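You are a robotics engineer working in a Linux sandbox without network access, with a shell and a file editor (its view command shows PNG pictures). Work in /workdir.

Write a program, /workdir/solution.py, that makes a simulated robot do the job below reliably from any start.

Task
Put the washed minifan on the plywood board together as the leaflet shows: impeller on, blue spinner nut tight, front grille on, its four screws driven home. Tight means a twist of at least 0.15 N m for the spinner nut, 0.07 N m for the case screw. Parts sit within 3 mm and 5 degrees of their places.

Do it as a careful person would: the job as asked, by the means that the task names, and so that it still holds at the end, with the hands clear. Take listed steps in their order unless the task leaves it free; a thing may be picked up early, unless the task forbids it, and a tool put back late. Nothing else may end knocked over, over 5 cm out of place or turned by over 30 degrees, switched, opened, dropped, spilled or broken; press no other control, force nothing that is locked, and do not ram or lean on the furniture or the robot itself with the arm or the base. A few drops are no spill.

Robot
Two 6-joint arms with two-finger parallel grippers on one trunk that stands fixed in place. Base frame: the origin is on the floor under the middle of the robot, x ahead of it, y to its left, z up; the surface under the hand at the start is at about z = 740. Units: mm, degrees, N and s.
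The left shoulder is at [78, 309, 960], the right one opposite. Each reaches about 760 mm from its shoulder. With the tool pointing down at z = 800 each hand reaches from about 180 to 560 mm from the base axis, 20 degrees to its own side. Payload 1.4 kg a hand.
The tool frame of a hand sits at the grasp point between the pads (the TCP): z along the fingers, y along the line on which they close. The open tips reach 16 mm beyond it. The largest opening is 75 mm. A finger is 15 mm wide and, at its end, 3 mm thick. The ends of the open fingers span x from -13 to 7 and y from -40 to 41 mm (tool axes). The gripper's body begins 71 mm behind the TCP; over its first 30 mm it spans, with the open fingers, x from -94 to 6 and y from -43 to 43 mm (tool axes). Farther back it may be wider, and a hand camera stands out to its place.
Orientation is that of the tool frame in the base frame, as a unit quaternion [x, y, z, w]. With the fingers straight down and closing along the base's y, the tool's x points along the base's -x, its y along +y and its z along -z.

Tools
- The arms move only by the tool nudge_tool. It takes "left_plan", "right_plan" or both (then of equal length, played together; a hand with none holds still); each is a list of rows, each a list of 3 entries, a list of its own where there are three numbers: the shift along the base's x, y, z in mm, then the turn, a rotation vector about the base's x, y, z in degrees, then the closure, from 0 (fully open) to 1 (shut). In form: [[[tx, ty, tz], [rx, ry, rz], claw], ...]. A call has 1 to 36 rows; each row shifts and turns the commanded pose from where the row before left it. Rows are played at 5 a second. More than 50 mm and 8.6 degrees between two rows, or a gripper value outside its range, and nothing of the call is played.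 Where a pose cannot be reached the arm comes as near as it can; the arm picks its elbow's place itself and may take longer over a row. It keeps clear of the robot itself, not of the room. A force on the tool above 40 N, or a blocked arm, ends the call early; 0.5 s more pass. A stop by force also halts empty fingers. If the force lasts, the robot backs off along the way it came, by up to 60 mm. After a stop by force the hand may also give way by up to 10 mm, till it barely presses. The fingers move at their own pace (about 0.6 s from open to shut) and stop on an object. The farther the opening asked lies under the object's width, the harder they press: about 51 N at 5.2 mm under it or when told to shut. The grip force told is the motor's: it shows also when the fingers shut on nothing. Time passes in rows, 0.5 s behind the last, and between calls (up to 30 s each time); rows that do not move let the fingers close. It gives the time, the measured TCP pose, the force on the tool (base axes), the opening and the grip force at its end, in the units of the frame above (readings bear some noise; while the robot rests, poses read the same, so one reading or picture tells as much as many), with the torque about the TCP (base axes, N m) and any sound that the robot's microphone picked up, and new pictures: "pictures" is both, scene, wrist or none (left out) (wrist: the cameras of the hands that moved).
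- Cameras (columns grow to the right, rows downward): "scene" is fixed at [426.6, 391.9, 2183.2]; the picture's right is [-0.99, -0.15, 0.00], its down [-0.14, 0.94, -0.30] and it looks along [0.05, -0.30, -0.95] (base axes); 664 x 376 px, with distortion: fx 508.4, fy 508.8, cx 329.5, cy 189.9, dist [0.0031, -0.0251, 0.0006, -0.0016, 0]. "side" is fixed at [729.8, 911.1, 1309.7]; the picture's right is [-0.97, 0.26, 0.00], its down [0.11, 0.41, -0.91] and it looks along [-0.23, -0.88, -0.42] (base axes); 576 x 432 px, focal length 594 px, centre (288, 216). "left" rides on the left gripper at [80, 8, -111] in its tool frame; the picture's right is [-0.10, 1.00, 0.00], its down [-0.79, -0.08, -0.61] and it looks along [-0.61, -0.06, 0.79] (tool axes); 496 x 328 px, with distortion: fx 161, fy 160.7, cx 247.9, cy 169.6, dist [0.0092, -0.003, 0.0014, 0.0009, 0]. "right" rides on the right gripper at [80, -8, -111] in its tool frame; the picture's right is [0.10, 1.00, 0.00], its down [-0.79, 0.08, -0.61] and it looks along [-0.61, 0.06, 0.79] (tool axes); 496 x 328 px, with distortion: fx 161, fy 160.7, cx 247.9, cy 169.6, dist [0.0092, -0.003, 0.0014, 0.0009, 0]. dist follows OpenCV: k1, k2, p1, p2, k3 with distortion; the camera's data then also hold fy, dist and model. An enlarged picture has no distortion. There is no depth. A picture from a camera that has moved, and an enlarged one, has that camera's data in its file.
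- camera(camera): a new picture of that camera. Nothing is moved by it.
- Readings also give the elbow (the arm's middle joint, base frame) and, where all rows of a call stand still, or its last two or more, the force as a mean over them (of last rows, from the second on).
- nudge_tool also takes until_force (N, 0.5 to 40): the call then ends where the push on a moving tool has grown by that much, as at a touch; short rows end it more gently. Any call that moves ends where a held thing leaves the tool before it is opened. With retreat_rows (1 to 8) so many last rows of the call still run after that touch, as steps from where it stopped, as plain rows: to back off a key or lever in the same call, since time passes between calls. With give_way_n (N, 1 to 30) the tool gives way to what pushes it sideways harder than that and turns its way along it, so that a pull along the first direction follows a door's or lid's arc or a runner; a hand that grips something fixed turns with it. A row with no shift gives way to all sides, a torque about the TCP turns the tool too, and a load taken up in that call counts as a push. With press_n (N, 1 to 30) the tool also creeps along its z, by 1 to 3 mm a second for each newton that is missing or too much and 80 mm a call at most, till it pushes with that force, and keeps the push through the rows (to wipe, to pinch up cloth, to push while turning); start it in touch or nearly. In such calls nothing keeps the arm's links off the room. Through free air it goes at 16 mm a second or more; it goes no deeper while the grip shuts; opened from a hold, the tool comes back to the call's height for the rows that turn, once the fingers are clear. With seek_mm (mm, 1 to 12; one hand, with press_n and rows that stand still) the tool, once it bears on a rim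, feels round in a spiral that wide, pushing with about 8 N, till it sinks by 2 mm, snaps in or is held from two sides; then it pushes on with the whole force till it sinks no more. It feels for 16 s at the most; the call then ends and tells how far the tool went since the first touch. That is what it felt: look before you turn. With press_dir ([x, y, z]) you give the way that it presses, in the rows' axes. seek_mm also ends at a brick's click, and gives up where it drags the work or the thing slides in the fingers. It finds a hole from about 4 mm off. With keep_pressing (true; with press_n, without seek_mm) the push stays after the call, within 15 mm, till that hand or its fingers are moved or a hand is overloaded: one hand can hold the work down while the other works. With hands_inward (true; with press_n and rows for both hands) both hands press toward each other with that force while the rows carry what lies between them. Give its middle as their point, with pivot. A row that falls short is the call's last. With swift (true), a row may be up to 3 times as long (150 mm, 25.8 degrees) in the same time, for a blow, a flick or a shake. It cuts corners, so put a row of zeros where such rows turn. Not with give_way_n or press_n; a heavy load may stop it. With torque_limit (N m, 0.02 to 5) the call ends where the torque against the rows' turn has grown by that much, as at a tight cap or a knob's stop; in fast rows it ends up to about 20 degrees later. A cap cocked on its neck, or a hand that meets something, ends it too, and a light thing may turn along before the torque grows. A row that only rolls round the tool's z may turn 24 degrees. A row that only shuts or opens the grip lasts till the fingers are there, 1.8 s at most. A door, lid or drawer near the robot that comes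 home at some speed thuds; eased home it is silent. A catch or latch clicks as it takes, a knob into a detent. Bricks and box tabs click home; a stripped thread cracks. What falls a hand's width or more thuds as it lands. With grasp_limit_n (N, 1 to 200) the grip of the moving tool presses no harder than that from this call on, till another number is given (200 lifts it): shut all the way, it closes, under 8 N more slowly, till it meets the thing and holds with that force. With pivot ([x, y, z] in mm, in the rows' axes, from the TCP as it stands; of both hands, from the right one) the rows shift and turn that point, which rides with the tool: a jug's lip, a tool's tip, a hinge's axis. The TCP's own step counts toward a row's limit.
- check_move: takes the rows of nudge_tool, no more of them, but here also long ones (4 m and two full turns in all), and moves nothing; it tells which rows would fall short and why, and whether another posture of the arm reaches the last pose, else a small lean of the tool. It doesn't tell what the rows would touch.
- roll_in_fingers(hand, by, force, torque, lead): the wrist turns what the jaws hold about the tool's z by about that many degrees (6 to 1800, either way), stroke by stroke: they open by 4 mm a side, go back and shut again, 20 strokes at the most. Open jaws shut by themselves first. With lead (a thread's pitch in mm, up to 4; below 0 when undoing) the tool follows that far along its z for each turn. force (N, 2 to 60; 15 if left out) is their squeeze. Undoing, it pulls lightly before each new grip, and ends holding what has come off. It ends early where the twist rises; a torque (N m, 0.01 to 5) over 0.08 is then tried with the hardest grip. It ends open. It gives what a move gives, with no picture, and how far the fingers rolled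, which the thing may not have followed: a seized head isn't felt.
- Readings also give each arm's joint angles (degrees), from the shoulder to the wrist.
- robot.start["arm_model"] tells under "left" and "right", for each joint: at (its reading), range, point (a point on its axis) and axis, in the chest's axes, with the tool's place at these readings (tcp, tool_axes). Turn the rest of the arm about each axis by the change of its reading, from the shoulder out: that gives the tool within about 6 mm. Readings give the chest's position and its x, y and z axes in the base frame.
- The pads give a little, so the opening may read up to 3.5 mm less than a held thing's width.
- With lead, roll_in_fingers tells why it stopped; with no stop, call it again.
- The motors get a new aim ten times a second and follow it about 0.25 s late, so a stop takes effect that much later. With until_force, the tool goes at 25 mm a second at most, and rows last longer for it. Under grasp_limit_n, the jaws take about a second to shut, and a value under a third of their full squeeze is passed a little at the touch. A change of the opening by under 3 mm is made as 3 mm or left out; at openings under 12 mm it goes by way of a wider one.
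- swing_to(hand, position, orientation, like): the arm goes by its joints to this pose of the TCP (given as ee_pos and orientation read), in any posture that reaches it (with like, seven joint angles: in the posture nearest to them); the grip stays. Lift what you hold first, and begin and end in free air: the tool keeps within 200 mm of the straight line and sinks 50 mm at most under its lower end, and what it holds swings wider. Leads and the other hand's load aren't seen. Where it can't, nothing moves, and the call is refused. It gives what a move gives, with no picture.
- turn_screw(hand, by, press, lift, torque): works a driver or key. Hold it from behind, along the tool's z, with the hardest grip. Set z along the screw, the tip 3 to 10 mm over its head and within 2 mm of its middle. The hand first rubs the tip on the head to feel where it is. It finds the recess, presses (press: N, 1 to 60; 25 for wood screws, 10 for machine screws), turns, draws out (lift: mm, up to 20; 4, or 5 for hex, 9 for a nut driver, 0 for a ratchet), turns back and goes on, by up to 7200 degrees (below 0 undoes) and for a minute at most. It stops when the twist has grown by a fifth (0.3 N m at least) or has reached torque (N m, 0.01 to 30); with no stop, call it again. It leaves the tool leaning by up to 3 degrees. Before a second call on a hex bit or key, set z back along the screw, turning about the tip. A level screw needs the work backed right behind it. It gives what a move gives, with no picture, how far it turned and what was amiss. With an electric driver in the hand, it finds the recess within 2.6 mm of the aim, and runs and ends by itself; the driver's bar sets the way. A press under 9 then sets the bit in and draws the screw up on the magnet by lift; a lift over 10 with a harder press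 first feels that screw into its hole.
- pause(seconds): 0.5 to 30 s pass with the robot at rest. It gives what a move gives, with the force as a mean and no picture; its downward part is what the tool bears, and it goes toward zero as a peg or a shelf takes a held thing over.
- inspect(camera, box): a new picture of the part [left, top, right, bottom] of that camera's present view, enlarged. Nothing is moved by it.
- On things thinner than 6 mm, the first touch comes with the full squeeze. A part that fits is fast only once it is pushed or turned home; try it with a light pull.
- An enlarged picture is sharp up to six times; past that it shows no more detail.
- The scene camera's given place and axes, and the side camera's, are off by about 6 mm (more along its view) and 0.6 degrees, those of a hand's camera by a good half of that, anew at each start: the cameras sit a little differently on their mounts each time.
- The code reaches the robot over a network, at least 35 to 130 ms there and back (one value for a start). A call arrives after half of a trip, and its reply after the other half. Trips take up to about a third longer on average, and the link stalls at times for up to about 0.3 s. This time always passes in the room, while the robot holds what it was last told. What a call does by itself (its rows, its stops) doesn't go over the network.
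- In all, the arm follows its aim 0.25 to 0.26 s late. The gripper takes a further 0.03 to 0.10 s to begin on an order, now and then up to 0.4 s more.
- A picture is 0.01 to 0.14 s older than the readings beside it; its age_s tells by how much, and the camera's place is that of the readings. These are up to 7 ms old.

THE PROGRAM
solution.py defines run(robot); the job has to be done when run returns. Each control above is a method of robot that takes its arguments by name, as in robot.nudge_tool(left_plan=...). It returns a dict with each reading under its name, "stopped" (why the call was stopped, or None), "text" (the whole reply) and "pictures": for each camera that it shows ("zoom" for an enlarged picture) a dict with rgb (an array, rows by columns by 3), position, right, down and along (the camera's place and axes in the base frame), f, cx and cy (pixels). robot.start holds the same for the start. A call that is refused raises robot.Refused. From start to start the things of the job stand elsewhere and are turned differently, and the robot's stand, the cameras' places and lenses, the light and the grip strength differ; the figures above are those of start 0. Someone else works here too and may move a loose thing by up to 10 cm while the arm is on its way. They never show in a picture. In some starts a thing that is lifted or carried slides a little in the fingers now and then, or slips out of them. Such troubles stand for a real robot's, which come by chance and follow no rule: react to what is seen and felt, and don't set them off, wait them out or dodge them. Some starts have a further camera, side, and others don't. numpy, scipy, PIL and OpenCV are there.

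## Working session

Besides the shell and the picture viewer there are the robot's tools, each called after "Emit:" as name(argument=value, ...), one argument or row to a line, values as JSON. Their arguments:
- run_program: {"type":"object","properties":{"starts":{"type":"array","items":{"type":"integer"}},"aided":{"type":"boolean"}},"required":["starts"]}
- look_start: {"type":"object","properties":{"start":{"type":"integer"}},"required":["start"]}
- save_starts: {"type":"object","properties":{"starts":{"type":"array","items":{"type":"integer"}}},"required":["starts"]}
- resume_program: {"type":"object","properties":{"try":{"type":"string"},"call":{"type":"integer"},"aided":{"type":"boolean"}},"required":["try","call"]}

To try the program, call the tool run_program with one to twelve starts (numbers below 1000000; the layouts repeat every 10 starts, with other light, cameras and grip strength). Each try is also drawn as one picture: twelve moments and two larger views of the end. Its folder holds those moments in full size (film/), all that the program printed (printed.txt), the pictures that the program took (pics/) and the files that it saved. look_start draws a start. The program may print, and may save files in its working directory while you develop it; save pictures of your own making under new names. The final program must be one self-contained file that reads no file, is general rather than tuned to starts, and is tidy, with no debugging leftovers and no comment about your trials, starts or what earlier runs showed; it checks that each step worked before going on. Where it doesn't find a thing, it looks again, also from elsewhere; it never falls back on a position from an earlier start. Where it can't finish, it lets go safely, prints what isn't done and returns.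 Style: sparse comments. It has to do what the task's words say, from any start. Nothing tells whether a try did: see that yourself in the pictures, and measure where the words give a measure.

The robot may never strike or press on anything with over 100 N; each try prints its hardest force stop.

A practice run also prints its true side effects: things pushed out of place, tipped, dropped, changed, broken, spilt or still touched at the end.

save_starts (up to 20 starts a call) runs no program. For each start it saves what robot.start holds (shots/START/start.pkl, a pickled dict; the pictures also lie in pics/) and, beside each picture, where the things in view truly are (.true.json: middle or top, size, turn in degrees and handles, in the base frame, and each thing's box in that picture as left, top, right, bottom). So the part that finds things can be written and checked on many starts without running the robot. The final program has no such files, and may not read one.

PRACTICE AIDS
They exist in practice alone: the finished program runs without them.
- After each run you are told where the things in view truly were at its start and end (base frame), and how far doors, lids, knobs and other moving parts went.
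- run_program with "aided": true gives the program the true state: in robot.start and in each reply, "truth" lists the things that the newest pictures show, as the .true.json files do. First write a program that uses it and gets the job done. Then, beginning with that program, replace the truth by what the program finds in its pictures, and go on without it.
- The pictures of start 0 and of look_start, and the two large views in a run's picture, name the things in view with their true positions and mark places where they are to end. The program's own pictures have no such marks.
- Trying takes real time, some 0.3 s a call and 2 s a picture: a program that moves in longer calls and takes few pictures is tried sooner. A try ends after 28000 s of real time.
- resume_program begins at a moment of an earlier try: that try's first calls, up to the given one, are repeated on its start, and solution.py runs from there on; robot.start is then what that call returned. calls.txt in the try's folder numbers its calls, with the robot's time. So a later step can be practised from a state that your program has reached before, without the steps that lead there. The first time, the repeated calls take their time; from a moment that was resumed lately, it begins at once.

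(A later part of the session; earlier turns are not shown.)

```bash
cd /workdir; cat src/d_arm.py; cat src/j_run.py
```

```text
# ---------------------------------------------------------------- the arms
# Joints: turn, shoulder, elbow, wrist pitch, wrist side, roll.

SHOULDER, UPPER_ARM, FOREARM, WRIST, ELBOW_KINK = 20.0, 264.0, 252.2, 74.0, 13.76
WRIST_TO_TCP = np.array([44, 0, 166.3])
LOWEST = np.array([-148, -88, 2, -88, -88, -118])
HIGHEST = np.array([148, 118, 175, 88, 88, 118])
STIFFNESS = np.array([300, 450, 270, 12.5, 12, 12]) * 1000 / np.degrees(1) ** 2
MID_REACH = np.array([0, 25, 110, 45, 0, 0])
OPEN, FINGER_CORNER = 75.0, np.array([6, 0, 15.5])
# The hand but for its fingertips, from the camera round to the gripper's body: x, half width, z.
HAND_PROFILE = np.array([[101, 22, -119], [88, 22, -105], [40, 12, -120], [6, 50, -70], [6, 30, -38], [6, 19, -11],
                         [-29, 14, -11], [-75, 35, -55], [-80, 50, -58], [-105, 50, -58], [-70, 50, -62], [-30, 50, -66], [6, 50, -70]])
HAND_HULL = np.vstack([np.linspace(HAND_PROFILE[:-1], HAND_PROFILE[1:], 3).reshape(-1, 3) * (1, y, 1) for y in np.linspace(-1, 1, 5)])
CAMERA_HULL = np.vstack([HAND_PROFILE[:3] * (1, y, 1) - z * Z for y in (-1, 1) for z in (0, 30)])
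BEAM_EDGE = 125, 893


class Failed(Exception):
    pass


def forward(base, q):
    turn = rot(Z * q[0])
    upper, fore, wrist = (turn @ rot(Y * a) for a in (q[1], q[1] + q[2] - ELBOW_KINK, q[1] + q[2] + q[3]))
    R = wrist @ rot(-X * q[4]) @ rot(Z * q[5])
    links = SHOULDER * turn[:, 0] + UPPER_ARM * upper[:, 2] + FOREARM * fore[:, 2] + WRIST * wrist[:, 2]
    return pose(base + links + R @ WRIST_TO_TCP, R)


def inverse(base, T):
    w = at(T, -WRIST_TO_TCP) - base
    turn = heading(w)
    w, R = w @ rot(Z * turn), rot(-Z * turn) @ T[:3, :3]
    pitch = heading((R[2, 2], R[0, 2])) % 360
    side = np.degrees(np.arcsin(R[1, 2]))
    r, _, h = w - WRIST * rot(Y * pitch)[:, 2] - SHOULDER * X
    bend = np.arccos(np.clip((r * r + h * h - UPPER_ARM ** 2 - FOREARM ** 2) / (2 * UPPER_ARM * FOREARM), -1, 1))
    shoulder = heading((h, r)) - heading((UPPER_ARM + FOREARM * np.cos(bend), FOREARM * np.sin(bend)))
    elbow = np.degrees(bend) + ELBOW_KINK
    roll = heading(rot(X * side) @ rot(-Y * pitch) @ R[:, 0])
    return np.array([turn, shoulder, elbow, pitch - shoulder - elbow, side, roll])


def joint_errors(q, bias):
    """How far the joints are from their readings q.

    bias holds six fixed offsets, which turn the tool but hardly shift it in mid reach, and the shift
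    that is left there. Near full stretch the joints cannot make up for the offsets' whole shift.
    """
    q = np.r_[q[:2], max(q[2], ELBOW_KINK + 2), q[3:]]
    way = bias[6:] + (forward(0, MID_REACH) - forward(0, MID_REACH + bias[:6]))[:3, 3]
    made_up = 1000 * (inverse(0, pose(way / 1000) @ forward(0, q)) - q)
    return bias[:6] + made_up * 8 / max(abs(made_up).max(), 8)


def off_trunk(T):
    """How far a hand with this pose stays from the beam that carries the arms."""
    return np.linalg.norm(np.maximum(at(T, HAND_HULL)[:, ::2] - BEAM_EDGE, 0), axis=1).min()


class Hand:
    """An arm with its gripper and camera.

    The joints' readings are off by some degrees. Each sight of the fan refines these errors and the
    board's pose (the cage's frame, x toward the screwdriver), and all poses here are corrected by them.
    """

    def __init__(self, robot, side):
        self.robot, self.side = robot, side
        start = robot.start
        self.base = np.add(start["chest position"], start["arm_model"][side]["point"][0] * (X + Y))
        self.bias, self.board, self.claw = np.zeros(9), shift(z=TABLE + BOARD + RIM_HEIGHT), 0.0
        self.doubt = np.diag(np.array([1, 1, 1, 4, 3, 4, 4, 4, 7, 300, 300, 1, 0.2, 0.2, 90]) ** 2)
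        self.fan, self.load, self.homes = cage, None, {}
        self.take(start)
        self.aim = self.reading
        self.wide = Shot(start["pictures"][side])
        self.mount = inv(self.reading) @ self.wide.camera

    def take(self, reply):
        self.reply = reply
        R = Rotation.from_quat(reply[self.side + "_orientation"]).as_matrix()
        self.reading = pose(reply[self.side + "_ee_pos"], R)
        self.joints = inverse(self.base, self.reading)
        self.gap = reply[self.side + "_finger_gap"]
        self.force, self.moment = np.array(reply[self.side + "_ft_force"]), np.array(reply[self.side + "_moment"])
        self.twist = self.moment[2]

    @property
    def pose(self):
        return self.true_pose(self.joints, self.bias)

    def true_pose(self, q, bias):
        return forward(self.base, q + joint_errors(q, bias))

    def angles(self, T):
        """What the joints read when the hand truly has this pose."""
        q = true = inverse(self.base, T)
        for _ in range(5):
            q = true - joint_errors(q, self.bias)
        return q

    def room(self, T, bend=8):
        """The degrees that the nearest joint has left at this pose, if the elbow is to keep this bend."""
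        q = self.angles(T)
        stretch = min(q[2], inverse(self.base, T)[2]) - ELBOW_KINK - bend
        return min((q - LOWEST).min(), (HIGHEST - q).min(), stretch)

    def pushing(self, T, point, force):
        """The pose to aim at so that the soft joints, held at T, push with this force at a point of the hand."""
        q = self.angles(T)
        lever = slopes(lambda x: at(forward(self.base, q + x), point), 6)
        return self.true_pose(q + force @ lever / STIFFNESS, self.bias)

    def catch_up(self, share):
        """Takes a share of the joints' present lag into account in all later moves."""
        self.aim = stepped(self.aim, share * offset(self.aim, self.reading))

    def toward(self, point):
        return heading(np.asarray(point) - self.base)

    def rows(self, last, goals, pace):
        rows = []
        for goal in goals:
            aim = forward(self.base, self.angles(goal))
            way, turn = aim[:3, 3] - last[:3, 3], rotvec(aim @ inv(last))
            n = int(max(np.ceil(norm(way) / pace[0]), np.ceil(norm(turn) / pace[1]), 1))
            rows, last = rows + n * [[(way / n).tolist(), (turn / n).tolist(), self.claw]], aim
        return rows, last

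    def move(self, *goals, gap=None, pace=(30, 8), rest=0, **how):
        """Goes through the poses in straight lines. Returns why it was stopped, or None."""
        self.claw = self.claw if gap is None else 1 - gap / OPEN
        rows, self.aim = self.rows(self.aim, goals, pace)
        rows += rest * [[[0, 0, 0], [0, 0, 0], self.claw]]
        for first in range(0, len(rows), 36):
            self.take(self.robot.nudge_tool(**{self.side + "_plan": rows[first:first + 36]}, **how))
            stopped = self.reply["stopped"] or ("out of reach" if "out of reach" in self.reply["text"] else None)
            if stopped:
                self.aim = self.reading
                return stopped
        return None

    def settle(self, goal, point=0 * Z, within=0.6):
        """Brings a point of the hand to its place, although the joints lag. Eases off where it bears on something."""
        for _ in range(5):
            miss = (at(self.pose, point) - at(goal, point)) * (1, 1, 0.5)
            if self.force[2] > 8:
                self.move(shift(z=2 * max(miss[2], 0)) @ goal)
                break
            if max(norm(miss), norm(offset(self.pose, goal)[3:])) < within:
                break
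            self.aim = self.reading
            if self.move(goal, pace=(10, 4)):
                break

    def lower(self, goal):
        """Comes down to the goal, at the last in small steps, or as far as it can without bearing on something."""
        for z in (6, 3, 0):
            if self.move(shift(z=z) @ goal, pace=(5, 4), rest=1) or self.force[2] > 10:
                break

    def can(self, *goals):
        """Whether the arm can go through the poses without meeting its limits or the trunk."""
        if min(map(self.room, goals)) < 2 or min(map(off_trunk, goals)) < 16:
            return False
        route = self.route(goals[0], 80)[:-1]
        rows, _ = self.rows(self.reading, route[::len(route) // 15 + 1] + list(goals), (500, 120))
        return "fall short" not in self.robot.check_move(**{self.side + "_plan": rows[:36]})["text"]

    def clear(self, T):
        """Whether the hand stays off the board and the fan, with its knob, rim and ears, at this pose."""
        p = at(inv(self.board) @ T, HAND_HULL)
        r, ear = np.hypot(p[:, 0], p[:, 1]), np.linalg.norm(abs(p[:, :2]) - HOLES[1, :2], axis=1)
        zones = [(r < 70) & (self.fan is cage), r < 35, r < 108, ear < 34]
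        return (p[:, 2] > np.select(zones, [-30, 35, 19, 11], 5 - RIM_HEIGHT)).all()

    def leeway(self, poses, gap, solids):
        """About how far the gripper and its camera stay from some solids on the board at these poses."""
        points = np.vstack([at(inv(T) @ self.board, solid) for T in poses for solid in solids])
        pieces = (ConvexHull(piece).equations for piece in (*gripper_hulls(gap), CAMERA_HULL))
        return min((points @ planes[:, :3].T + planes[:, 3]).max(1).min() for planes in pieces)

    def shot(self, point=None, radius=0.0):
        """A picture of a ball round the point, or of the whole view, with the gripper masked."""
        self.wide.camera = self.pose @ self.mount
        size = np.array(self.wide.free.shape[::-1])
        middle, half = size / 2, size / 2
        if point is not None:
            depth = max(self.wide.local(point)[2], 30)
            half = size * np.clip(self.wide.f * radius * norm(self.wide.local(point)) / depth ** 2 / size[1], 1 / 12, 0.5)
            middle = np.clip(self.wide.pixel(point), half, size - half)
        box = [int(round(a)) for a in np.r_[middle - half, middle + half]]
        shot = Shot(self.robot.inspect(camera=self.side, box=box)["pictures"]["zoom"], self.wide.camera)
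        shot.hide_gripper(self.pose, self.gap)
        return shot

    def viewpoint(self, point, distance, lean=0, aside=0, askance=0):
        """A pose over the fan and off the trunk, near this lean, from which the camera sees the point clear of the fingers."""
        for more in sorted(range(-40, 61, 5), key=abs):
            R = leaning(self.toward(point) + aside, lean + more)
            T = pose(point - distance * R @ rot(-Y * 16)[:, 2], rot(Z * askance) @ R) @ pose(-self.mount[:3, 3])
            T = shift(max(190 - (T @ self.mount)[0, 3], 0), 0, max(self.board[2, 3] + 62 - T[2, 3], 0)) @ T
            if self.room(T, 22) > 2 and self.clear(T) and self.can(T):
                return T
        return None

    def raised(self, T, height):
        """T at least this high over the rim and with its load over all things, drawn in as far as the reach asks."""
        p = at(inv(self.board) @ T, np.vstack([HAND_HULL, self.load.hull]) if self.load else HAND_HULL)
        under = np.interp(np.hypot(p[:, 0], p[:, 1]), (140, 210), (42, -42)) - p[:, 2]
        T = shift(z=max(self.board[2, 3] + height - T[2, 3], under.max(), 0)) @ T
        for _ in range(15):
            if inverse(self.base, T)[2] < ELBOW_KINK + 15:
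                T = pose(10 * unit((self.base - T[:3, 3]) * (X + Y))) @ T
        return self.true_pose(np.clip(self.angles(T), LOWEST + 2, HIGHEST - 2), self.bias)

    def route(self, goal, height):
        a, b = (inverse(self.base, self.raised(T, height)) for T in (self.pose, goal))
        steps = np.linspace(a, b, int(abs(b - a).max() / (4 if self.load else 15)) + 2)
        return [self.raised(forward(self.base, q), height) for q in steps] + [goal]

    def travel(self, goal, height=80, gap=None):
        """Up, across and down to the goal, through free air. Ends early if the load falls."""
        for more in (0, 60, 120):
            self.aim = self.reading
            stopped = self.move(*self.route(goal, height + more), gap=gap, rest=1)
            if not stopped or "left the tool" in stopped:
                return stopped or self.settle(goal, within=5)
            self.move(shift(40, 0, 20) @ self.pose)
        raise Failed(f"the {self.side} arm was stopped on its way: {stopped}")

    def release(self, opening):
        """Takes the strain off the joints, opens the fingers and draws them off upward."""
        self.load = None
        self.move(shift(z=-1) @ self.pose)
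        self.move(gap=opening, rest=1)
        self.move(shift(z=15) @ self.pose, shift(z=45) @ self.pose, pace=(8, 4))

    def park(self, height=170):
        yaw = np.sign(self.base[1]) * 30
        self.travel(self.raised(pose((self.base + 300 * rot(Z * yaw)[:, 0]) * (X + Y), leaning(yaw, 10)), height))

    def seen_with(self, x, T):
        """Where T on the board would show if the offsets and the board's pose were off by x."""
        true = self.true_pose(self.joints, self.bias + x[:9])
        return self.pose @ inv(true) @ stepped(self.board, x[9:]) @ inv(self.board) @ T

    def doubt_of(self, T):
        slope = slopes(lambda x: offset(T, self.seen_with(x, T)), 15)
        return slope @ self.doubt @ slope.T + spread(1.5, 0.3)

    def learn(self, seen, information):
        """Takes in a sight of the board's frame."""
        noise = np.linalg.inv(information + 1e-4 * np.eye(6)) + spread(0.8, 0.15)
        misfit = lambda x: offset(seen, self.seen_with(x, self.board))
        x = np.zeros(15)
        for _ in range(4):
            slope = slopes(lambda dx: misfit(x + dx), 15)
            gain = self.doubt @ slope.T @ np.linalg.inv(slope @ self.doubt @ slope.T + noise)
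            x = gain @ (slope @ x - misfit(x))
        self.bias, self.board = self.bias + x[:9], stepped(self.board, x[9:])
        self.doubt = self.doubt - gain @ slope @ self.doubt + np.diag(6 * [0.03 ** 2] + 3 * [0.2 ** 2] + 6 * [0])
        self.doubt = (self.doubt + self.doubt.T) / 2

    def expect_board(self, board, shifted, turned):
        """Forgets where on the table the board lies, but for this guess."""
        self.board = board
        for k, deviation in ((9, shifted), (10, shifted), (14, turned)):
            self.doubt[k], self.doubt[:, k] = 0, 0
            self.doubt[k, k] = deviation ** 2

    def find_camera(self):
        """Corrects the camera's place on the hand by the open fingers, seen against a light ground."""
        fit = Fit(self.bare_shot(), open_fingers, self.pose, spread(3, 0.3), 8)
        if fit.score > 0.75:
            self.mount = inv(fit.pose) @ self.pose @ self.mount
        return fit.score > 0.75

    def bare_shot(self):
        shot = self.shot(at(self.pose, (0, 0, 0)), 38)
        shot.free[:] = 1
        return shot


# ---------------------------------------------------------------- the job

def restore_board(hand):
    """The screwdriver goes back first, unless its place is out of reach till the board is back."""
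    with suppress(Failed):
        return_driver(hand)
    empty(hand)
    return_board(hand)


def run(robot):
    left, right = Hand(robot, "left"), Hand(robot, "right")
    work = [("board in reach", draw_board, left, right), ("impeller on", put_impeller, right),
            ("spinner nut tight", put_nut, left), ("grille on", put_grille, left, right),
            ("screws in", put_screws, right, left), ("screws driven home", drive_screws, right, left)]
    clearing = [("left hand empty", empty, left), ("left hand clear", left.park), ("right hand empty", empty, right),
                ("board back", restore_board, right), ("screwdriver back", return_driver, right), ("right hand clear", right.park)]

    def succeeds(name, step, *hands):
        try:
            step(*hands)
        except (Failed, robot.Refused) as trouble:
            print(f"Not done: {name} ({trouble}).")
            return False
        print(f"Done: {name}.")
        return True

    while work and succeeds(*work.pop(0)):
        pass
    for name, *_ in work:
        print(f"Not done: {name}.")
    for step in clearing:
        succeeds(*step)
```

```bash
cd /workdir; cat src/c_parts.py; cat src/e_board.py | head -90
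```

```text
# ---------------------------------------------------------------- the parts
# Each part's frame has z up and its origin on the axis.

HOLES = 76.1 * np.array([[-1, 1, 0], [1, 1, 0], [1, -1, 0], [-1, -1, 0]])
HOLDERS = np.array([[174, -126, -70], [220, -126, -70], [174, -76, -70], [220, -76, -70.0]])
TABLE, BOARD, RIM_HEIGHT = 740.0, 14.0, 87.0
BOARD_SIZE = np.array([740, 330])
SCREW, STANDING, MID_SCREW = 18.5, 11.6, 9.5 * Z
PEGS = [top + cylinder(9, -17, 0) for top in HOLDERS]
FIXTURE = [cylinder(23, 15, 33), cylinder(99, 0, 15), cylinder(92, -9, 0), cylinder(86, -60, -9), cylinder(74, -RIM_HEIGHT, -60),
           *PEGS, *(hole + solid for hole in HOLES for solid in (cylinder(26, -2, 6), cylinder(16, -RIM_HEIGHT, -2)))]


def posts(o):
    """The board's posts and the bosses in them, in the cage's frame."""
    clear = lambda p: in_sight(o.eye, p, 0 * Z, 100, -60, 12)
    for hole in HOLES:
        o.flanks(hole, 16, -30, -80, 8, "dark", keep=clear)
        o.ring(hole - 85 * Z, 16, 16, "dark", side=1, keep=clear, weight=0.5)


def cage(o):
    """Origin at the height of the rim's top."""
    off_bosses = lambda p: np.linalg.norm(p[:, None, :2] - HOLES[:, :2], axis=2).min(1) > 18
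    outside = lambda p: (np.hypot(p[:, 0], p[:, 1]) > 99) & in_sight(o.eye, p, 0 * Z, 93, -60, 0)
    o.ring((0, 0, 0), 80, 90, "yellow", side=1, hole=True)
    o.ring((0, 0, 0), 80, 90, "light", side=-1, hole=True)
    o.ring((0, 0, 0), 92, 100, "yellow", side=-1, keep=off_bosses)
    o.ring((0, 0, 0), 92, 100, "light", side=1, keep=off_bosses)
    o.ring((0, 0, -8), 91, 60, "yellow", side=1, keep=off_bosses, weight=0.5)
    o.ring((0, 0, -8), 80, 50, "yellow", side=-1, hole=True, weight=0.5)
    for hole in HOLES:
        o.ring(hole - 0.6 * Z, 2.2, 8, "light", hole=True)
        o.ring(hole - 1.5 * Z, 12, 20, "yellow", side=-1, keep=outside)
        o.ring(hole - 1.5 * Z, 12, 20, "light", side=1, keep=outside, weight=0.5)
        o.flanks(hole, 12, -4, -14, 3, "yellow", keep=outside)
    posts(o)


def holders(o):
    """The pegs in which the screws stand, in the cage's frame."""
    for top in HOLDERS:
        o.flanks(top, 9, top[2] - 2, top[2] - 14, 6, "dark")
        o.ring(top - 17 * Z, 9, 20, "dark", side=1)
        o.ring(top, 9, 20, "dark", side=-1, keep=lambda p: in_sight(o.eye, p, top, 5.5, top[2] + 5, top[2] + 12))


def grille(o):
    """Origin where the cage has its own once the grille is on."""
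    clear = lambda p: in_sight(o.eye, p, 0 * Z, 98, 3, 14) & (np.hypot(p[:, 0], p[:, 1]) > 101)
    past_knob = lambda p: in_sight(o.eye, p, 0 * Z, 23, 16, 33)
    o.ring((0, 0, 15), 79.8, 90, "yellow", hole=True, keep=past_knob)
    o.ring((0, 0, 15), 94, 90, "yellow", keep=past_knob, signed=False, weight=0.5)
    o.ring((0, 0, 10), 99, 90, "yellow", side=1, slope=1, keep=past_knob, signed=False, weight=0.5)
    o.ring((0, 0, 32.3), 17, 24, "yellow", hole=True)
    o.ring((0, 0, 32.3), 4.7, 10, "blue")
    for hole in HOLES:
        o.ring(hole + 5 * Z, 2.9, 10, "light", hole=True, side=-1, keep=clear)
        o.ring(hole + 3 * Z, 26, 36, "yellow", side=-1, keep=clear, weight=2)
        o.ring(hole - 2 * Z, 26, 36, "yellow", side=1, keep=clear, weight=2)


def ear(o):
    """One of the grille's ears, with the origin moved under its hole and x pointing outward."""
    axis = -norm(HOLES[0]) * X
    clear = lambda p: in_sight(o.eye, p, axis, 97, 3, 15) & (np.linalg.norm((p - axis)[:, :2], axis=1) > 101)
    o.ring(5 * Z, 2.9, 24, "light", hole=True, side=-1, keep=clear, weight=2)
    o.ring(6 * Z, 3.9, 24, "light", hole=True, side=1, keep=clear)
    o.ring(6 * Z, 23, 72, "yellow", side=-1, slope=1, keep=clear, signed=False)
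    o.ring(3 * Z, 26, 72, "yellow", side=1, slope=1, keep=clear, signed=False)
    o.ring(-2 * Z, 26, 72, "yellow", side=1, keep=clear, signed=False)
    o.ring(axis + 15 * Z, 79.8, 200, "yellow", hole=True, weight=0.5)


def impeller(o):
    """Origin under the hub."""
    o.ring((0, 0, 30), 4.3, 24, "light", hole=True, weight=2)
    o.ring((0, 0, 28.5), 16.2, 40, "light", side=1, signed=False)
    o.ring((0, 0, 28.5), 16.2, 40, "light", side=-1, signed=False, weight=0.5)
    o.flanks(0 * Z, 16.2, 17, 27, 8, "light", signed=False, weight=0.5)


def nut(o):
    """Origin under the nut."""
    o.ring((0, 0, 19), 12, 36, "blue", side=-1, slope=-2)
    o.ring((0, 0, 19), 12, 36, "light", side=1, signed=False, weight=0.3)
    o.flanks(0 * Z, 13.8, 3, 13, 10, "blue")
    o.ring((0, 0, 2.2), 13.8, 36, "blue", side=1)


def head(o):
    """A screw has its origin in its tip."""
    o.ring(SCREW * Z, 2.85, 24, "light", hole=True)
    o.ring(SCREW * Z, 3.65, 24, "light", side=1)
    o.ring((SCREW - 1) * Z, 4.4, 24, "white", side=-1, weight=0.5)


def head_on_ear(o):
    head(o)
    o.ring((SCREW - 1) * Z, 4.45, 32, "white")


def shank(o, radius, tone, end):
    past_head = lambda p: in_sight(o.eye, p, 0 * Z, 4.8, SCREW - 5, SCREW)
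    o.flanks(0 * Z, radius, 1.5, SCREW - 7, 14, tone, keep=past_head)
    o.band(*end, tone, -Z, keep=past_head)


def screw_over_ear(o):
    shank(o, 2.5, "white", (1, 2.5, 24))
    o.ring(SCREW * Z, 2.85, 24, "light", hole=True, weight=0.5)


def screw_in_holder(o):
    top = SCREW - STANDING
    head(o)
    o.flanks(0 * Z, 2.5, top + 1, top + 4, 4, "white")
    o.flanks(0 * Z, 9, top - 2.4, top - 14.4, 10, "dark")
    o.ring((top - 17) * Z, 9, 24, "dark", side=1)
    o.ring(top * Z, 9, 24, "dark", side=-1, keep=lambda p: in_sight(o.eye, p, 0 * Z, 5.5, SCREW - 6, SCREW + 1))


class Silhouette:
    """The best of some poses of a screw, each slid level by up to reach onto a short patch of steel. score is the overlap."""

    def __init__(self, shot, poses, reach):
        self.shot, self.steel, self.free = shot, shot.steel(), shot.free.astype(np.float32)
        middle, pixels = at(poses[0], MID_SCREW), np.dstack(np.indices(shot.free.shape)[::-1])
        self.scale = scale = min(shot.f / max(shot.local(middle)[2], 30), 6)
        _, labels, stats, _ = cv2.connectedComponentsWithStats((blurred(self.steel, scale) > 0.35).astype(np.uint8))
        short = np.hypot(stats[:, 2], stats[:, 3]) < 50 * scale
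        inside = (abs(pixels - pixels[-1, -1] / 2) < pixels[-1, -1] / 2 - 12 * scale).all(2)
        self.near = short[labels] & inside & (np.linalg.norm(pixels - shot.pixel(middle), axis=2) < reach * scale)
        self.score, self.pose = max(map(self.slide, poses), key=lambda found: found[0]) if self.near.any() else (0, poses[0])

    def slide(self, T):
        shot, middle, n = self.shot, at(T, MID_SCREW), int(16 * self.scale)
        inner, outer = np.zeros((2, 2 * n + 1, 2 * n + 1), np.float32)
        for mask, more in ((inner, 0.3), (outer, 3)):
            for solid in (cylinder(2.5 + more, 0.3 - more, SCREW - 1), cylinder(4.5 + more, SCREW - 4.6 - more, SCREW - 0.4 + more)):
                corners = np.round(shot.pixel(at(T, solid)) - shot.pixel(middle) + n)
                cv2.fillConvexPoly(mask, cv2.convexHull(corners.astype(np.int32)), 1)
        under = lambda image, mask: cv2.filter2D(image, -1, mask, borderType=cv2.BORDER_CONSTANT) + 1e-3
        ring = outer - inner
        beside = under(self.steel, ring) * ring.sum() / np.maximum(under(self.free, ring), 1)
        overlap = under(self.steel, inner) / (np.maximum(under(self.free, inner), 0.8 * inner.sum()) + beside + 1)
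        _, score, _, pixel = cv2.minMaxLoc(overlap * self.near)
        return score, pose(shot.on_plane(pixel, np.eye(4), middle[2]) - middle) @ T


def driver_tip(o):
    """Origin in the tip, z toward the handle."""
    off_handle = lambda p: in_sight(o.eye, p, 0 * Z, 14, 103, 190)
    o.flanks(0 * Z, 2.9, 4, 13, 8, "dark", upper=3)
    o.band(14, 3, 8, "dark", Z)
    o.flanks(0 * Z, 3, 16, 98, 20, "light", signed=False, weight=0.5, keep=off_handle)
    o.flanks(0 * Z, 13.2, 106, 123, 8, "orange")
    o.band(126.2, 13, 24, "orange", Z)


def screwdriver(o):
    driver_tip(o)
    o.flanks(0 * Z, 13.8, 129, 148, 8, "dark", upper=16.6)
    o.flanks(0 * Z, 16.9, 152, 186, 8, "dark")
    o.flanks(0 * Z, 16.6, 191, 196, 4, "orange", upper=15.6)
    o.band(189.5, 16, 24, "orange", -Z)


# A finger's edges as the hand's camera sees them: x, distance from the pad's plane, z (tool axes).
FINGER_BACK = np.array([[6, 3.15, 13], [6, 6, -3], [6, 7.4, -11], [6, 11.7, -22], [6, 18.75, -38]])
FINGER_FACE = np.array([[-4.6, -0.1, 15], [-18.2, 0.2, 2], [-26.7, 0.7, -8], [-38, 1.5, -20], [-53.8, 3, -34]])


def open_fingers(o):
    for sign in (1, -1):
        place = lambda p: (np.asarray(p) + (0, 37.5, 0)) * (1, sign, 1)
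        for edge, out in ((FINGER_BACK, sign * Y), (FINGER_FACE, -sign * Y)):
            for a, b in zip(edge, edge[1:]):
                o.line(place(a + 0.1 * (b - a)), place(b + 0.1 * (a - b)), 8, out, "dark")
        o.line(place((3, -0.1, 15)), place((-3.7, -0.1, 15)), 6, -sign * Y, "dark")
        o.line(place((6, 1.1, 15.5)), place((6, 1.9, 15.5)), 4, Z, "dark")


def gripper_hulls(gap):
    """Convex pieces that cover the gripper, in tool axes."""
    tip = [[8, -1, 17], [8, 4, 17], [-6, -1, 17], [8, 9, -11], [8, -1, -11], [-31, -0.5, -11]]
    root = [[8, 9, -11], [8, -1, -11], [-31, -0.5, -11], [8, 30, -58], [8, 30, -72], [8, -1, -72], [-80, 2, -58]]
    body = [[x, sign * y, z] for x in (-96, 14) for sign in (1, -1) for y, z in ((50, -66), (62, -110))]
    return [(np.array(piece) + (0, gap / 2, 0)) * (1, sign, 1) for piece in (tip, root) for sign in (1, -1)] + [np.array(body)]


# ---------------------------------------------------------------- the board
# The fan stands at the edge of the arms' reach, so the board is drawn nearer for the work and pushed back after it.

DRIVER_LEAN, DRIVER_REACH, DRIVER_SWING = 70, 157.0, 50
PEG, OFF_TRUNK = HOLDERS[0], 220


def look_from(hand, point, *view):
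    view = hand.viewpoint(point, *view)
    if view is not None:
        hand.travel(view, gap=OPEN)
    return view is not None


def sight(hand, tries=6, radius=140):
    """Looks at the fan on the board from where the hand is. Returns its pose as seen, or None."""
    shot = hand.shot(at(hand.board, -25 * Z), radius)
    if hand.load:
        shot.hide(at(hand.pose, hand.load.hull))
    fit = Fit(shot, hand.fan, hand.board, hand.doubt_of(hand.board), tries)
    if fit.score < 0.6 or fit.count < 100:
        return None
    hand.learn(fit.pose, fit.information)
    return fit.pose


def inspect_fan(hand, *views):
    """Sights the fan from the given distances, leans and sides, and from others where that fails."""
    wanted, seen = max(len(views), 1), None
    for view in (*views, (270, 10, 0), (270, 30, 25), (270, 30, -25), (350, 20, 0)):
        if wanted and look_from(hand, hand.board[:3, 3], *view):
            found = sight(hand, 24, 160)
            if found is None:
                find_again(hand)
            else:
                seen, wanted = found, wanted - 1
    if seen is None:
        raise Failed("the fan is not to be seen")
    return seen


def search_fan(hand, shot):
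    level = shift(z=hand.board[2, 3])
    middle = level @ pose(hand.base * (X + Y) + 550 * unit(hand.pose[:3, 2] * (X + Y)))
    ground, best = Ground(shot, middle, -30, 450, 450), None
    for point, share in ground.peaks(ground.yellow(), 90, 4):
        for yaw in (0, 30, 60) if share > 0.2 and (best is None or best.score < 0.72) else ():
            hand.expect_board(middle @ pose(point * (X + Y), rot(Z * yaw)), 25, 10)
            fit = Fit(shot, hand.fan, hand.board, hand.doubt_of(hand.board), 15)
            if fit.count > 150 and (best is None or fit.score > best.score):
                best = fit
    return best if best and best.score > 0.6 else None


def levelled(hand, seen):
    return pose(seen[:3, 3] * (X + Y) + hand.board[2, 3] * Z, rot(Z * heading(seen[:3, 0])))


def find_again(hand):
    """Looks over the whole view for a fan that is not where it was."""
    board, fit = hand.board, search_fan(hand, hand.shot())
    if fit is not None:
        turn = offset(fit.pose, board)[5]
        board = levelled(hand, fit.pose @ spin(turn - wrap(turn, 90)))
    hand.expect_board(board, 40, 10)


def find_board(hand):
    """Finds the cage, and by the grille beside it which way the board lies."""
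    ahead = hand.toward((600, 0, 0))
    for aside, out in ((0, 430), (30, 400), (-30, 400), (0, 300), (60, 350)):
        yaw = ahead + aside
        place = (hand.base + out * rot(Z * yaw)[:, 0]) * (X + Y) + (hand.board[2, 3] + 230) * Z
        hand.travel(pose(place, leaning(yaw, 35)), 200, gap=OPEN)
        shot = hand.shot()
        fit = search_fan(hand, shot)
        if fit is None:
            continue
        ground = Ground(shot, fit.pose, -70, 360, 360)
        ways = [a for a in (0, 90, 180, 270) if abs(wrap(heading(fit.pose[:3, 1]) + a)) < 85]
        shares = [ground.yellow()[np.linalg.norm((ground.points - rot(Z * a) @ (-255 * X))[..., :2], axis=2) < 90].mean()
                  for a in ways]
        if max(shares) > 0.25:
            seen = fit.pose @ spin(ways[np.argmax(shares)])
            hand.expect_board(levelled(hand, seen), 60, 10)
            hand.learn(seen, np.linalg.inv(spread(3, 1)))
            return
    raise Failed("the board with the cage was not found")
```

```bash
cd /workdir; cat dev/mk.sh; cat dev/e40.py; cat dev/watch.py; ls dev | tr '\n' ' '; ls runs | tail -30 | tr '\n' ' '
```

```text
#!/bin/bash
cd /workdir; cat src/*.py dev/hooks.py "$@" > solution.py; python3 -m py_compile solution.py
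_run = run
_travel = Hand.travel
def _dtravel(s, goal, height=80, gap=None):
    if s.robot.last.get('time', 0) > LIMIT[0]: LIMIT[0] += 300; raise s.robot.Refused('time')
    return _travel(s, goal, height, gap)
Hand.travel = _dtravel
_ground = Ground.__init__
def _kground(s, shot, frame, z, *a):
    _ground(s, shot, frame, z, *a); _n[0] += 1; keep(shot, 'g%03d_%d' % (_n[0], z))
Ground.__init__ = _kground
LIMIT = [2750]
def run(robot):
    _run(Spy(robot))
def wrapf(name, show, owner=None):
    f = getattr(owner, name) if owner else globals()[name]
    def g(*a, **k):
        try: r = f(*a, **k)
        except Failed as e: log('>>', name, 'FAILED', e); raise
        try: log('>>', name, *show(r, *a, **k))
        except Exception as e: log('>> showerr', name, repr(e))
        return r
    g.__name__ = name
    setattr(owner, name, g) if owner else globals().__setitem__(name, g)
LAST = {}
_getattr = Spy.__getattr__
def _ga(s, k):
    f = _getattr(s, k)
    if k not in ('inspect', 'camera'): return f
    def g(**kw):
        o = f(**kw); LAST.update(truth(o)); return o
    return g
Spy.__getattr__ = _ga
def tr(*names): return [(n[:9], [(t['centre'], t['yaw'], t['tilt']) for t in LAST.get(n, [])]) for n in names]
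def trs(p): return [(t['centre'], t['yaw'], t['tilt']) for t in LAST.get('case screw', []) if norm((np.array(t['centre']) - p)[:2]) < 25]
TRUE = {'impeller': 'fan impeller', 'spinner nut': 'spinner nut', 'grille': 'front grille', 'screw': 'case screw', 'screwdriver': 'cross screwdriver'}
now = lambda h: 't%.0f' % h.robot.last.get('time', h.reply['time'])
wrapf('slide_board', lambda r, h, way: (now(h), way, h.board[:3, 3], heading(h.board[:3, 0]), tr('motor cage')))
wrapf('calibrate', lambda r, h: (now(h), h.side, h.bias, h.board[:3, 3], tr('motor cage')))
wrapf('search', lambda r, h, p, *f: (now(h), p.name, at(r, p.middle), 'on board', at(inv(h.board) @ r, p.middle), heading(r[:3, 2]), tr(TRUE[p.name])))
wrapf('seize', lambda r, h, p, *a: (now(h), p.name, r, h.gap, h.load and h.load.held[:3, 3]))
wrapf('set_on', lambda r, s, *a: (now(s.hand), s.part.name, r, s.place(), 'tilt', between((s.hand.pose @ s.held)[:3, 2], Z)), Load)
wrapf('in_hand', lambda r, s: (s.part.name, r, s.held[:3, 3], s.held[:3, 2]), Load)
wrapf('lay', lambda r, s, *a: (now(s.hand), s.part.name), Load)
wrapf('draw_tight', lambda r, s, *a: (now(s.hand), r, s.swing(), s.hand.twist, s.place()), Load)
wrapf('run_nut_down', lambda r, s: (now(s.hand), r, s.place()))
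wrapf('on_shaft', lambda r, h, p, z: (now(h), p.name, r[1], r[0] is not None and offset(h.board @ shift(z=z), r[0]), tr(TRUE[p.name], 'motor cage')))
wrapf('on_cage', lambda r, h: (now(h), r[1], r[0] is not None and offset(h.board, r[0]), tr('front grille', 'motor cage')))
wrapf('find_heads', lambda r, h: (now(h), [(None if t is None else t - k, trs(at(h.board, k))) for k, t in (h.shot() and r).items()]))
wrapf('aim', lambda r, s: (now(s.hand), s.hole[:2], 'top %.2f spot %.2f' % (s.top[2], s.spot[2]), s.place(), 'tilt %.1f' % between(s.tip()[:3, 2], Z), s.held[:3, 3], trs(at(s.hand.board, s.hole))), Drive)
wrapf('sight_tip', lambda r, s: (r and (r[1] - s.spot, r[2][:3, 3] - r[1] - s.place()), trs(at(s.hand.board, s.hole))), Drive)
wrapf('land', lambda r, s: (now(s.hand), s.place(), s.hand.force[2], s.hand.twist), Drive)
wrapf('turn', lambda r, s, *a, **k: ('%.0f' % s.swing(), s.place(), 'leads', s.leads, 'tip %.2f' % (s.hand.moment @ s.hand.pose[:3, 1]), 'tw', s.hand.twist, s.hand.force[2], s.hand.gap, s.hand.reply[s.hand.side + '_grasp_force']), Drive)
def rel(s):
    c = (LAST.get('motor cage') or LAST.get('front grille'))[0]; y = heading(s.hand.board[:3, 0]); B = pose((*c['centre'][:2], 841), rot(Z * (y + wrap(c['yaw'] - y, 90))))
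    return [(at(inv(B), t['centre']) - s.hole, t['yaw'], t['tilt']) for t in LAST.get('case screw', []) if norm((at(inv(B), t['centre']) - s.hole)[:2]) < 25]
wrapf('find_tip', lambda r, s, h, fan: (h.side, r and (r[0], r[1][:3, 3] - s.spot, r[1][:3, 2]), 'arm', s.place(), 'TRUE', rel(s)), Insertion)
wrapf('correct', lambda r, s, *a: ('%.2f' % r, s.place(), s.held[:3, 3], s.held[:3, 2]), Guided)
wrapf('hover', lambda r, s, *a: (now(s.hand), s.place()), Insertion)
wrapf('feel_in', lambda r, s, *a: (now(s.hand), s.place(), s.hand.force), Insertion)
_feel = Insertion.feel_in
def _lfeel(s, *a):
    s.hand.shot(at(s.frame, s.spot), 20)
    try: log('>> landed', s.place(), s.hand.force, rel(s))
    except Exception: log('>> landed', s.place(), s.hand.force)
    return _feel(s, *a)
Insertion.feel_in = _lfeel
wrapf('set_in', lambda r, s: (now(s.hand), r, s.hole[:2], s.place(), s.hand.force, s.hand.shot() and rel(s)), Insertion)
wrapf('stand_screw', lambda r, h, e, hole: (now(h), r, h.shot() and trs(at(h.board, hole))))
def loose(h): return [(at(inv(h.board), t['centre']), t['tilt']) for t in LAST.get('case screw', []) if t['centre'][2] < 771 or t['tilt'] > 10]
wrapf('steel_round', lambda r, h, x, y: (now(h), x, y, r, 'TRUE', h.shot() and loose(h)))
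wrapf('stray_grips', lambda r, h, seen, k: (k, len(r), [(int(wrap(y - heading(seen[:3, 2]))), l, int(o)) for y, l, o in r[:4]]))
wrapf("move_screw", lambda r, h, seen, k: (now(h), r, 'TRUE', h.shot() and loose(h)))
wrapf('take_fallen', lambda r, h, seen, hole, k: (now(h), r, bool(h.load), at(inv(h.board) @ seen, MID_SCREW), '%.1f' % seen[2, 2]))
wrapf('find_again', lambda r, h: (now(h), h.board[:3, 3]))
wrapf('strokes', lambda r, s, n: (now(s.hand), r), Drive)
wrapf('drive_screw', lambda r, h, e, hole: (now(h), hole, trs(at(h.board, hole))))
for _k in ('draw_board', 'put_impeller', 'put_nut', 'put_grille', 'put_screws', 'drive_screws', 'return_driver', 'return_board'):
    wrapf(_k, lambda r, *h: (now(h[0]), 'call', h[0].robot.n))
_run = run
cover.py cover2.py crop.py dm.py e1.py e10.py e11.py e12.py e13.py e14.py e15.py e16.py e17.py e18.py e19.py e2.py e20.py e21.py e22.py e23.py e24.py e3.py e30.py e31.py e32.py e33.py e4.py e40.py e41.py e42.py e5.py e6.py e7.py e8.py e9.py ed.py hooks.py kin.py lg.py lib0.py meas.py mk.sh mock.py mock42.py mock43.py mont.py names.py pl.py pm.py prep.py probe1.py probe2.py pv.py rs.sh sil.py t1.py t10.py t100.py t101.py t102.py t103.py t104.py t105.py t106.py t107.py t11.py t12.py t13.py t14.py t15.py t16.py t17.py t18.py t19.py t2.py t20.py t21.py t22.py t23.py t24.py t3.py t30.py t31.py t32.py t33.py t34.py t35.py t36.py t37.py t38.py t4.py t40.py t41.py t42.py t5.py t50.py t51.py t52.py t53.py t54.py t6.py t60.py t61.py t62.py t63.py t64.py t65.py t66.py t67.py t7.py t70.py t71.py t72.py t73.py t74.py t75.py t76.py t77.py t78.py t8.py t80.py t81.py t82.py t83.py t84.py t85.py t86.py t9.py t90.py t91.py t92.py t93.py t94.py t95.py t96.py t97.py t98.py t99.py vz.py w.py watch.py 041_start84 041_start85 041_start86 041_start87 041_start88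 041_start89 041_start90 041_start91 041_start92 041_start93 042_start100 042_start101 042_start102 042_start103 042_start104 042_start105 042_start106 042_start107 042_start108 042_start109 042_start110 042_start111 043_start111 044_start111 045_start111 046_start111 047_start111 048_start111 049_start111 050_start111 
```

```bash
cd /workdir; cat src/a_geom.py | sed -n 20,103p; cat dev/t102.py; for r in 036 037 038 039 040 041; do echo == $r; python3 dev/t102.py $r 2>&1 | cut -c1-220 | head -14; done
```

```text
def rot(v):
    return cv2.Rodrigues(np.radians(np.asarray(v, float)))[0]


def rotvec(R):
    return np.degrees(Rotation.from_matrix(R[:3, :3]).as_rotvec())


def pose(p=(0, 0, 0), R=np.eye(3)):
    T = np.eye(4)
    T[:3, :3], T[:3, 3] = R, p
    return T


def shift(x=0, y=0, z=0):
    return pose((x, y, z))


def spin(angle):
    return pose(R=rot(Z * angle))


def inv(T):
    return np.linalg.inv(T)


def at(T, points):
    return np.asarray(points, float) @ T[:3, :3].T + T[:3, 3]


def stepped(T, x):
    return T @ pose(x[:3], rot(x[3:]))


def offset(A, B):
    """The shift and turn, in the axes of A, that lead from A to B."""
    D = inv(A) @ B
    return np.r_[D[:3, 3], rotvec(D)]


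def heading(v):
    return float(np.degrees(np.arctan2(v[1], v[0])))


def between(a, b):
    return float(np.degrees(np.arccos(np.clip(unit(a) @ unit(b), -1, 1))))


def wrap(angle, period=360):
    return (angle + period / 2) % period - period / 2


def slopes(function, n, step=0.01):
    """The Jacobian of a function of n numbers, at zero."""
    zero = function(np.zeros(n))
    return np.stack([(function(step * e) - zero) / step for e in np.eye(n)], -1)


def spread(*deviations):
    """A pose's covariance from deviations along and about its axes: two numbers, or six."""
    return np.diag(np.repeat(deviations, 6 // len(deviations)) ** 2.0)


def carried(doubt, T):
    """The covariance of G @ T, given that of G."""
    slope = slopes(lambda x: offset(T, stepped(np.eye(4), x) @ T), 6)
    return slope @ doubt @ slope.T


def circle(radius, n=12):
    return [radius * rot(Z * a)[:, 0] for a in np.arange(n) * 360 / n]


def cylinder(radius, z0, z1):
    """Points all over the side of an upright cylinder."""
    ring = np.array(circle(radius, max(int(radius), 12)))
    return np.vstack([ring + z * Z for z in np.linspace(z0, z1, int(z1 - z0) // 6 + 2)])


def leaning(yaw, lean):
    """Tool axes with level jaws, the fingers leaning from straight down toward yaw."""
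    return rot(Z * yaw) @ rot(-Y * lean) @ np.diag([-1.0, 1, -1])
import sys,re,glob
for f in sorted(glob.glob('runs/%s*/log.txt'%sys.argv[1])):
    out=[]
    for l in open(f):
        l=re.sub(r'array|\s+',lambda m:'' if m[0]=='array' else ' ',l); l=re.sub(r'(\d)\.\d*',r'\1',l) if not l.startswith('>> seize') else l
        if l.startswith('>> DROPPED'): out.append('\n  DROP'+l[10:].replace('screw','')[:110])
        elif l.startswith('>> steel_round'): m=re.match(r'>> steel_round t\d+ (\S+) (\S+) (.*) TRUE',l); out.append('L%d'%(m[3].count('(')) if m else 'L?')
        elif l.startswith('>> stray_grips'): out.append('G'+l[15:].split(')')[0].replace(' ','')+')')
        elif l.startswith('>> seize') and 'screw ' in l: w=l.split(); out.append('take=%s/%s'%(w[4][0],w[5]))
        elif l.startswith('>> take_fallen'): out.append('tf'+l[14:].replace('True','T').replace('False','F').strip()+';')
        elif l.startswith('>> stand_screw'): out.append('STAND=%s@%s'%(l.split()[3][0],l.split()[2]))
    print(f.split('/')[1],' '.join(out))
== 036
== 037
037_start20 STAND=T@t440 STAND=T@t478 STAND=T@t514 STAND=T@t550 STAND=T@t596
037_start21 STAND=T@t419 
  DROP  [ 118 -118 40] [('case scre', [([338, -70, 763], -133, 0), ([296, -174, 773], -133, 0), ([260, -140, 773], - STAND=F@t439 STAND=T@t479 STAND=T@t527 STAND=T@t575
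037_start22 STAND=T@t401 STAND=T@t441 STAND=T@t479 STAND=T@t518 STAND=F@t577
037_start23 STAND=T@t432 STAND=T@t469 STAND=T@t507 STAND=T@t545
037_start24 STAND=T@t426 STAND=T@t465 STAND=T@t500 STAND=F@t568
037_start25 STAND=T@t470 STAND=T@t513 STAND=T@t549 STAND=T@t582 STAND=T@t630
037_start26 STAND=T@t432 
  DROP  [144 -49 56] [('case scre', [([576, 0, 846], -98, 0), ([309, -178, 773], -111, 0), ([395, -170, 763], -99, 0 STAND=F@t453 STAND=T@t491 STAND=T@t534 STAND=T@t586
037_start27 STAND=T@t431 STAND=T@t467 
  DROP  [ 175 -132 -14] [('case scre', [([338, -211, 773], -70, 13), ([555, -159, 846], -99, 0), ([328, -256, 773],  STAND=F@t486 STAND=T@t520 STAND=T@t557
037_start28 STAND=T@t401 STAND=T@t432 STAND=T@t480 STAND=T@t518 STAND=T@t563
037_start29 STAND=T@t426 STAND=T@t480 STAND=T@t512 STAND=T@t547
037_start30 STAND=T@t484 STAND=T@t528 
== 038
038_start24 STAND=T@t405 STAND=T@t448 STAND=T@t489 STAND=T@t521
038_start40 STAND=T@t467 STAND=T@t501 STAND=T@t538 STAND=T@t577
038_start41 STAND=T@t419 STAND=T@t459 STAND=T@t497 STAND=T@t537
038_start42 STAND=T@t403 STAND=T@t442 STAND=T@t478 STAND=T@t511
038_start43 STAND=T@t429 STAND=T@t466 STAND=T@t505 STAND=T@t542
038_start44 STAND=T@t441 STAND=T@t479 STAND=T@t526 STAND=T@t561
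038_start45 STAND=T@t450 STAND=T@t494 STAND=T@t532 STAND=T@t568
038_start46 STAND=T@t415 STAND=T@t456 STAND=T@t498 STAND=T@t532
038_start47 STAND=T@t428 STAND=T@t465 STAND=T@t499 STAND=T@t537
038_start48 STAND=T@t456 STAND=T@t492 STAND=T@t533 STAND=T@t572
038_start49 STAND=T@t416 STAND=T@t458 STAND=T@t494 STAND=T@t539
038_start51 STAND=T@t434 STAND=T@t469 STAND=T@t516 STAND=T@t552
== 039
039_start13 STAND=T@t434 STAND=T@t474 STAND=T@t514 STAND=T@t552
039_start2 STAND=T@t446 STAND=T@t484 STAND=T@t522 STAND=F@t541
039_start22 STAND=T@t463 STAND=T@t503 STAND=T@t540 STAND=T@t576
039_start41 STAND=T@t434 STAND=T@t475 STAND=T@t520 STAND=T@t561
039_start45 STAND=T@t466 STAND=T@t509 STAND=T@t549 STAND=T@t588
039_start51 STAND=T@t433 STAND=T@t474 STAND=T@t516 STAND=T@t559
039_start60 STAND=T@t500 STAND=T@t548 STAND=T@t589 STAND=T@t638
039_start64 STAND=T@t449 STAND=T@t488 STAND=T@t540 STAND=T@t575
039_start66 STAND=T@t426 STAND=T@t464 STAND=T@t505 STAND=T@t540
039_start67 STAND=T@t428 STAND=T@t467 STAND=T@t504 STAND=T@t540
039_start68 STAND=T@t459 STAND=T@t499 STAND=T@t545 STAND=T@t588
039_start69 STAND=T@t423 STAND=T@t469 STAND=T@t506 STAND=T@t546
== 040
040_start70 
  DROP impeller [180 76 64] [(([203, 76, -72]), 0)]  
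  DROP impeller [205 78 51] [(([205, 83, -72]), 0)]  
  DROP spinner nut [-120 -126 9] [(([-124, -137, -77]), 0)]  
  DROP spinner nut [-112 -102 37] [(([-114, -110, -77]), 0)]  
  DROP spinner nut [-112 -101 37] [(([-115, -112, -77]), 0)]  
  DROP spinner nut [-115 -112 26 ] [(([-118, -113, -77]), 0)]  
  DROP spinner nut [-116 -108 28] [(([-119, -115 , -77]), 0)]  
  DROP grille [-246 -12 54] [(([-238, -12, -67]), 0)]  
  DROP  [149 -67 22] [(([135, -63, -84]), 80)]  STAND=F@t414 
  DROP  [125 -72 44] [(([140, -53, -84]), 80), (([129, -91, -84]), 80)]  STAND=F@t440 STAND=F@t522 STAND=F@t582 
  DROP  [118 -52 51 ] [(([238, -6, -83]), 80), (([ 160, -121, -84]), 80), (([129, -61 , -84]), 80), (([129, -90 , -8 STAND=F@t693 
  DROP  [132 -15 45] [(([238, -6, -83]), 80), (([ 160, -121, -84]), 80), (([227, 2, -83]), 80), (([ 94, -25, -84]),  STAND=F@t810 STAND=F@t862 STAND=F@t898 
  DROP  [104 50 50] [(([247, -5, -83]), 80), (([ 160, -121, -84]), 80), (([ 77, 48, -84]), 80), (([ 94, -25, -84]),  STAND=F@t934 
== 041
041_start84 take=T/7.6 
  DROP  [176 -76 -11] [(([146, -46, -83]), 80)]  STAND=F@t208 take=F/23.0 L1 G21[(-165,32,23) take=F/26.0 tft248 F F [144 -47 -83] 0; L1 G14[(15,-30,23) take=T/8.1 tft296 T F [119 -73 -83] 0; L1 take=T/7.8 tft331 T T [24
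  DROP  [218 -76 -32 ] [(([265, -96, -83]), 80)]  STAND=F@t443 take=F/23.0 L1 G55[(15,15,23) take=T/7.8 tft491 T F [263 -96 -83] 0; L1 take=T/7.8 tft521 T T [230 15 -83] 0; STAND=T@t578 take=T/7.6 
  DROP  [149 -86 11] [(([126, -54 , -83]), 80)]  STAND=F@t602 take=F/23.0 L1 G13[(-30,-30,26) take=T/8.1 tft659 T F [123 -56 -83] 0; L1 take=T/7.6 tft689 T T [246 -15 -83] 0; STAND=T@t730
041_start85 take=T/7.8 
  DROP  [162 -77 4] [(([156, -64, -84]), 80)]  STAND=F@t234 take=F/23.0 L1 G40[(15,-15,23) take=T/7.8 tft285 T F [156 -67 -83] 0; L1 take=T/7.8 tft315 T T [228 14 -83 ] 0; STAND=T@t358 take=F/21.5 take=T/7.8 STAND=T@t408
  DROP  [147 -59 29] [(([143, -49, -84]), 80)]  STAND=F@t430 take=F/23.0 L1 G15[(0,32,20) take=T/7.8 tft478 T F [143 -51 -83 ] 0; L1 take=T/7.8 tft513 T T [230 16 -83] 0; STAND=F@t525 L1 take=T/7.5 tft555 T T [227 16 -83
  DROP  [ 177 -104 -11] [(([218, 16, -84]), 80), (([ 189, -103 , -79]), 0)]  STAND=F@t635 take=F/23.0 L2 take=T/7.5 tft665 T T [ 188 -110 -77] 1; STAND=T@t696
041_start86 take=T/7.6 
  DROP  [160 -72 8] [(([151, -68, -83]), 80)]  STAND=F@t191 take=F/23.1 L1 G19[(30,32,26) take=T/8.0 tft238 T F [153 -65 -83] 0; L1 G50[(15,-15,23) take=T/7.8 tft283 T F [227 13 -83 ] 0; L1 G41[(-15,-15,23) take=T/7.8 tf
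  DROP  [132 -41 51 ] [(([250, -1, -83]), 80), (([133, -30, -84]), 80)]  STAND=F@t984 take=F/23.1 L2 take=T/7.8 tft1017 T T [254 -0 -83] 0; STAND=T@t1051 take=T/7.6 
  DROP  [ 220 -126 -40] [(([133, -30, -84]), 80), (([ 167, -155 , -84]), 80)]  STAND=F@t1071 take=F/23.1 L2 G51[(-180,15,20) take=T/7.6 tft1121 T F [ 171 -155 -83] 0; L2 take=T/7.8 tft1154 T T [246 2 -83 ] 0;
041_start87 take=T/7.7 
  DROP  [174 -76 -42 ] [(([220, -99, -84 ]), 80)]  STAND=F@t210 take=F/23.0 L1 G34[(0,0,20) take=F/19.5 tft242 F F [218 -96 -83] 0; L0 L0 L1 take=T/7.7 tft289 T T [ 281 -125 -83] 0; STAND=T@t328 take=T/7.7 take=F/22.1 L1
```

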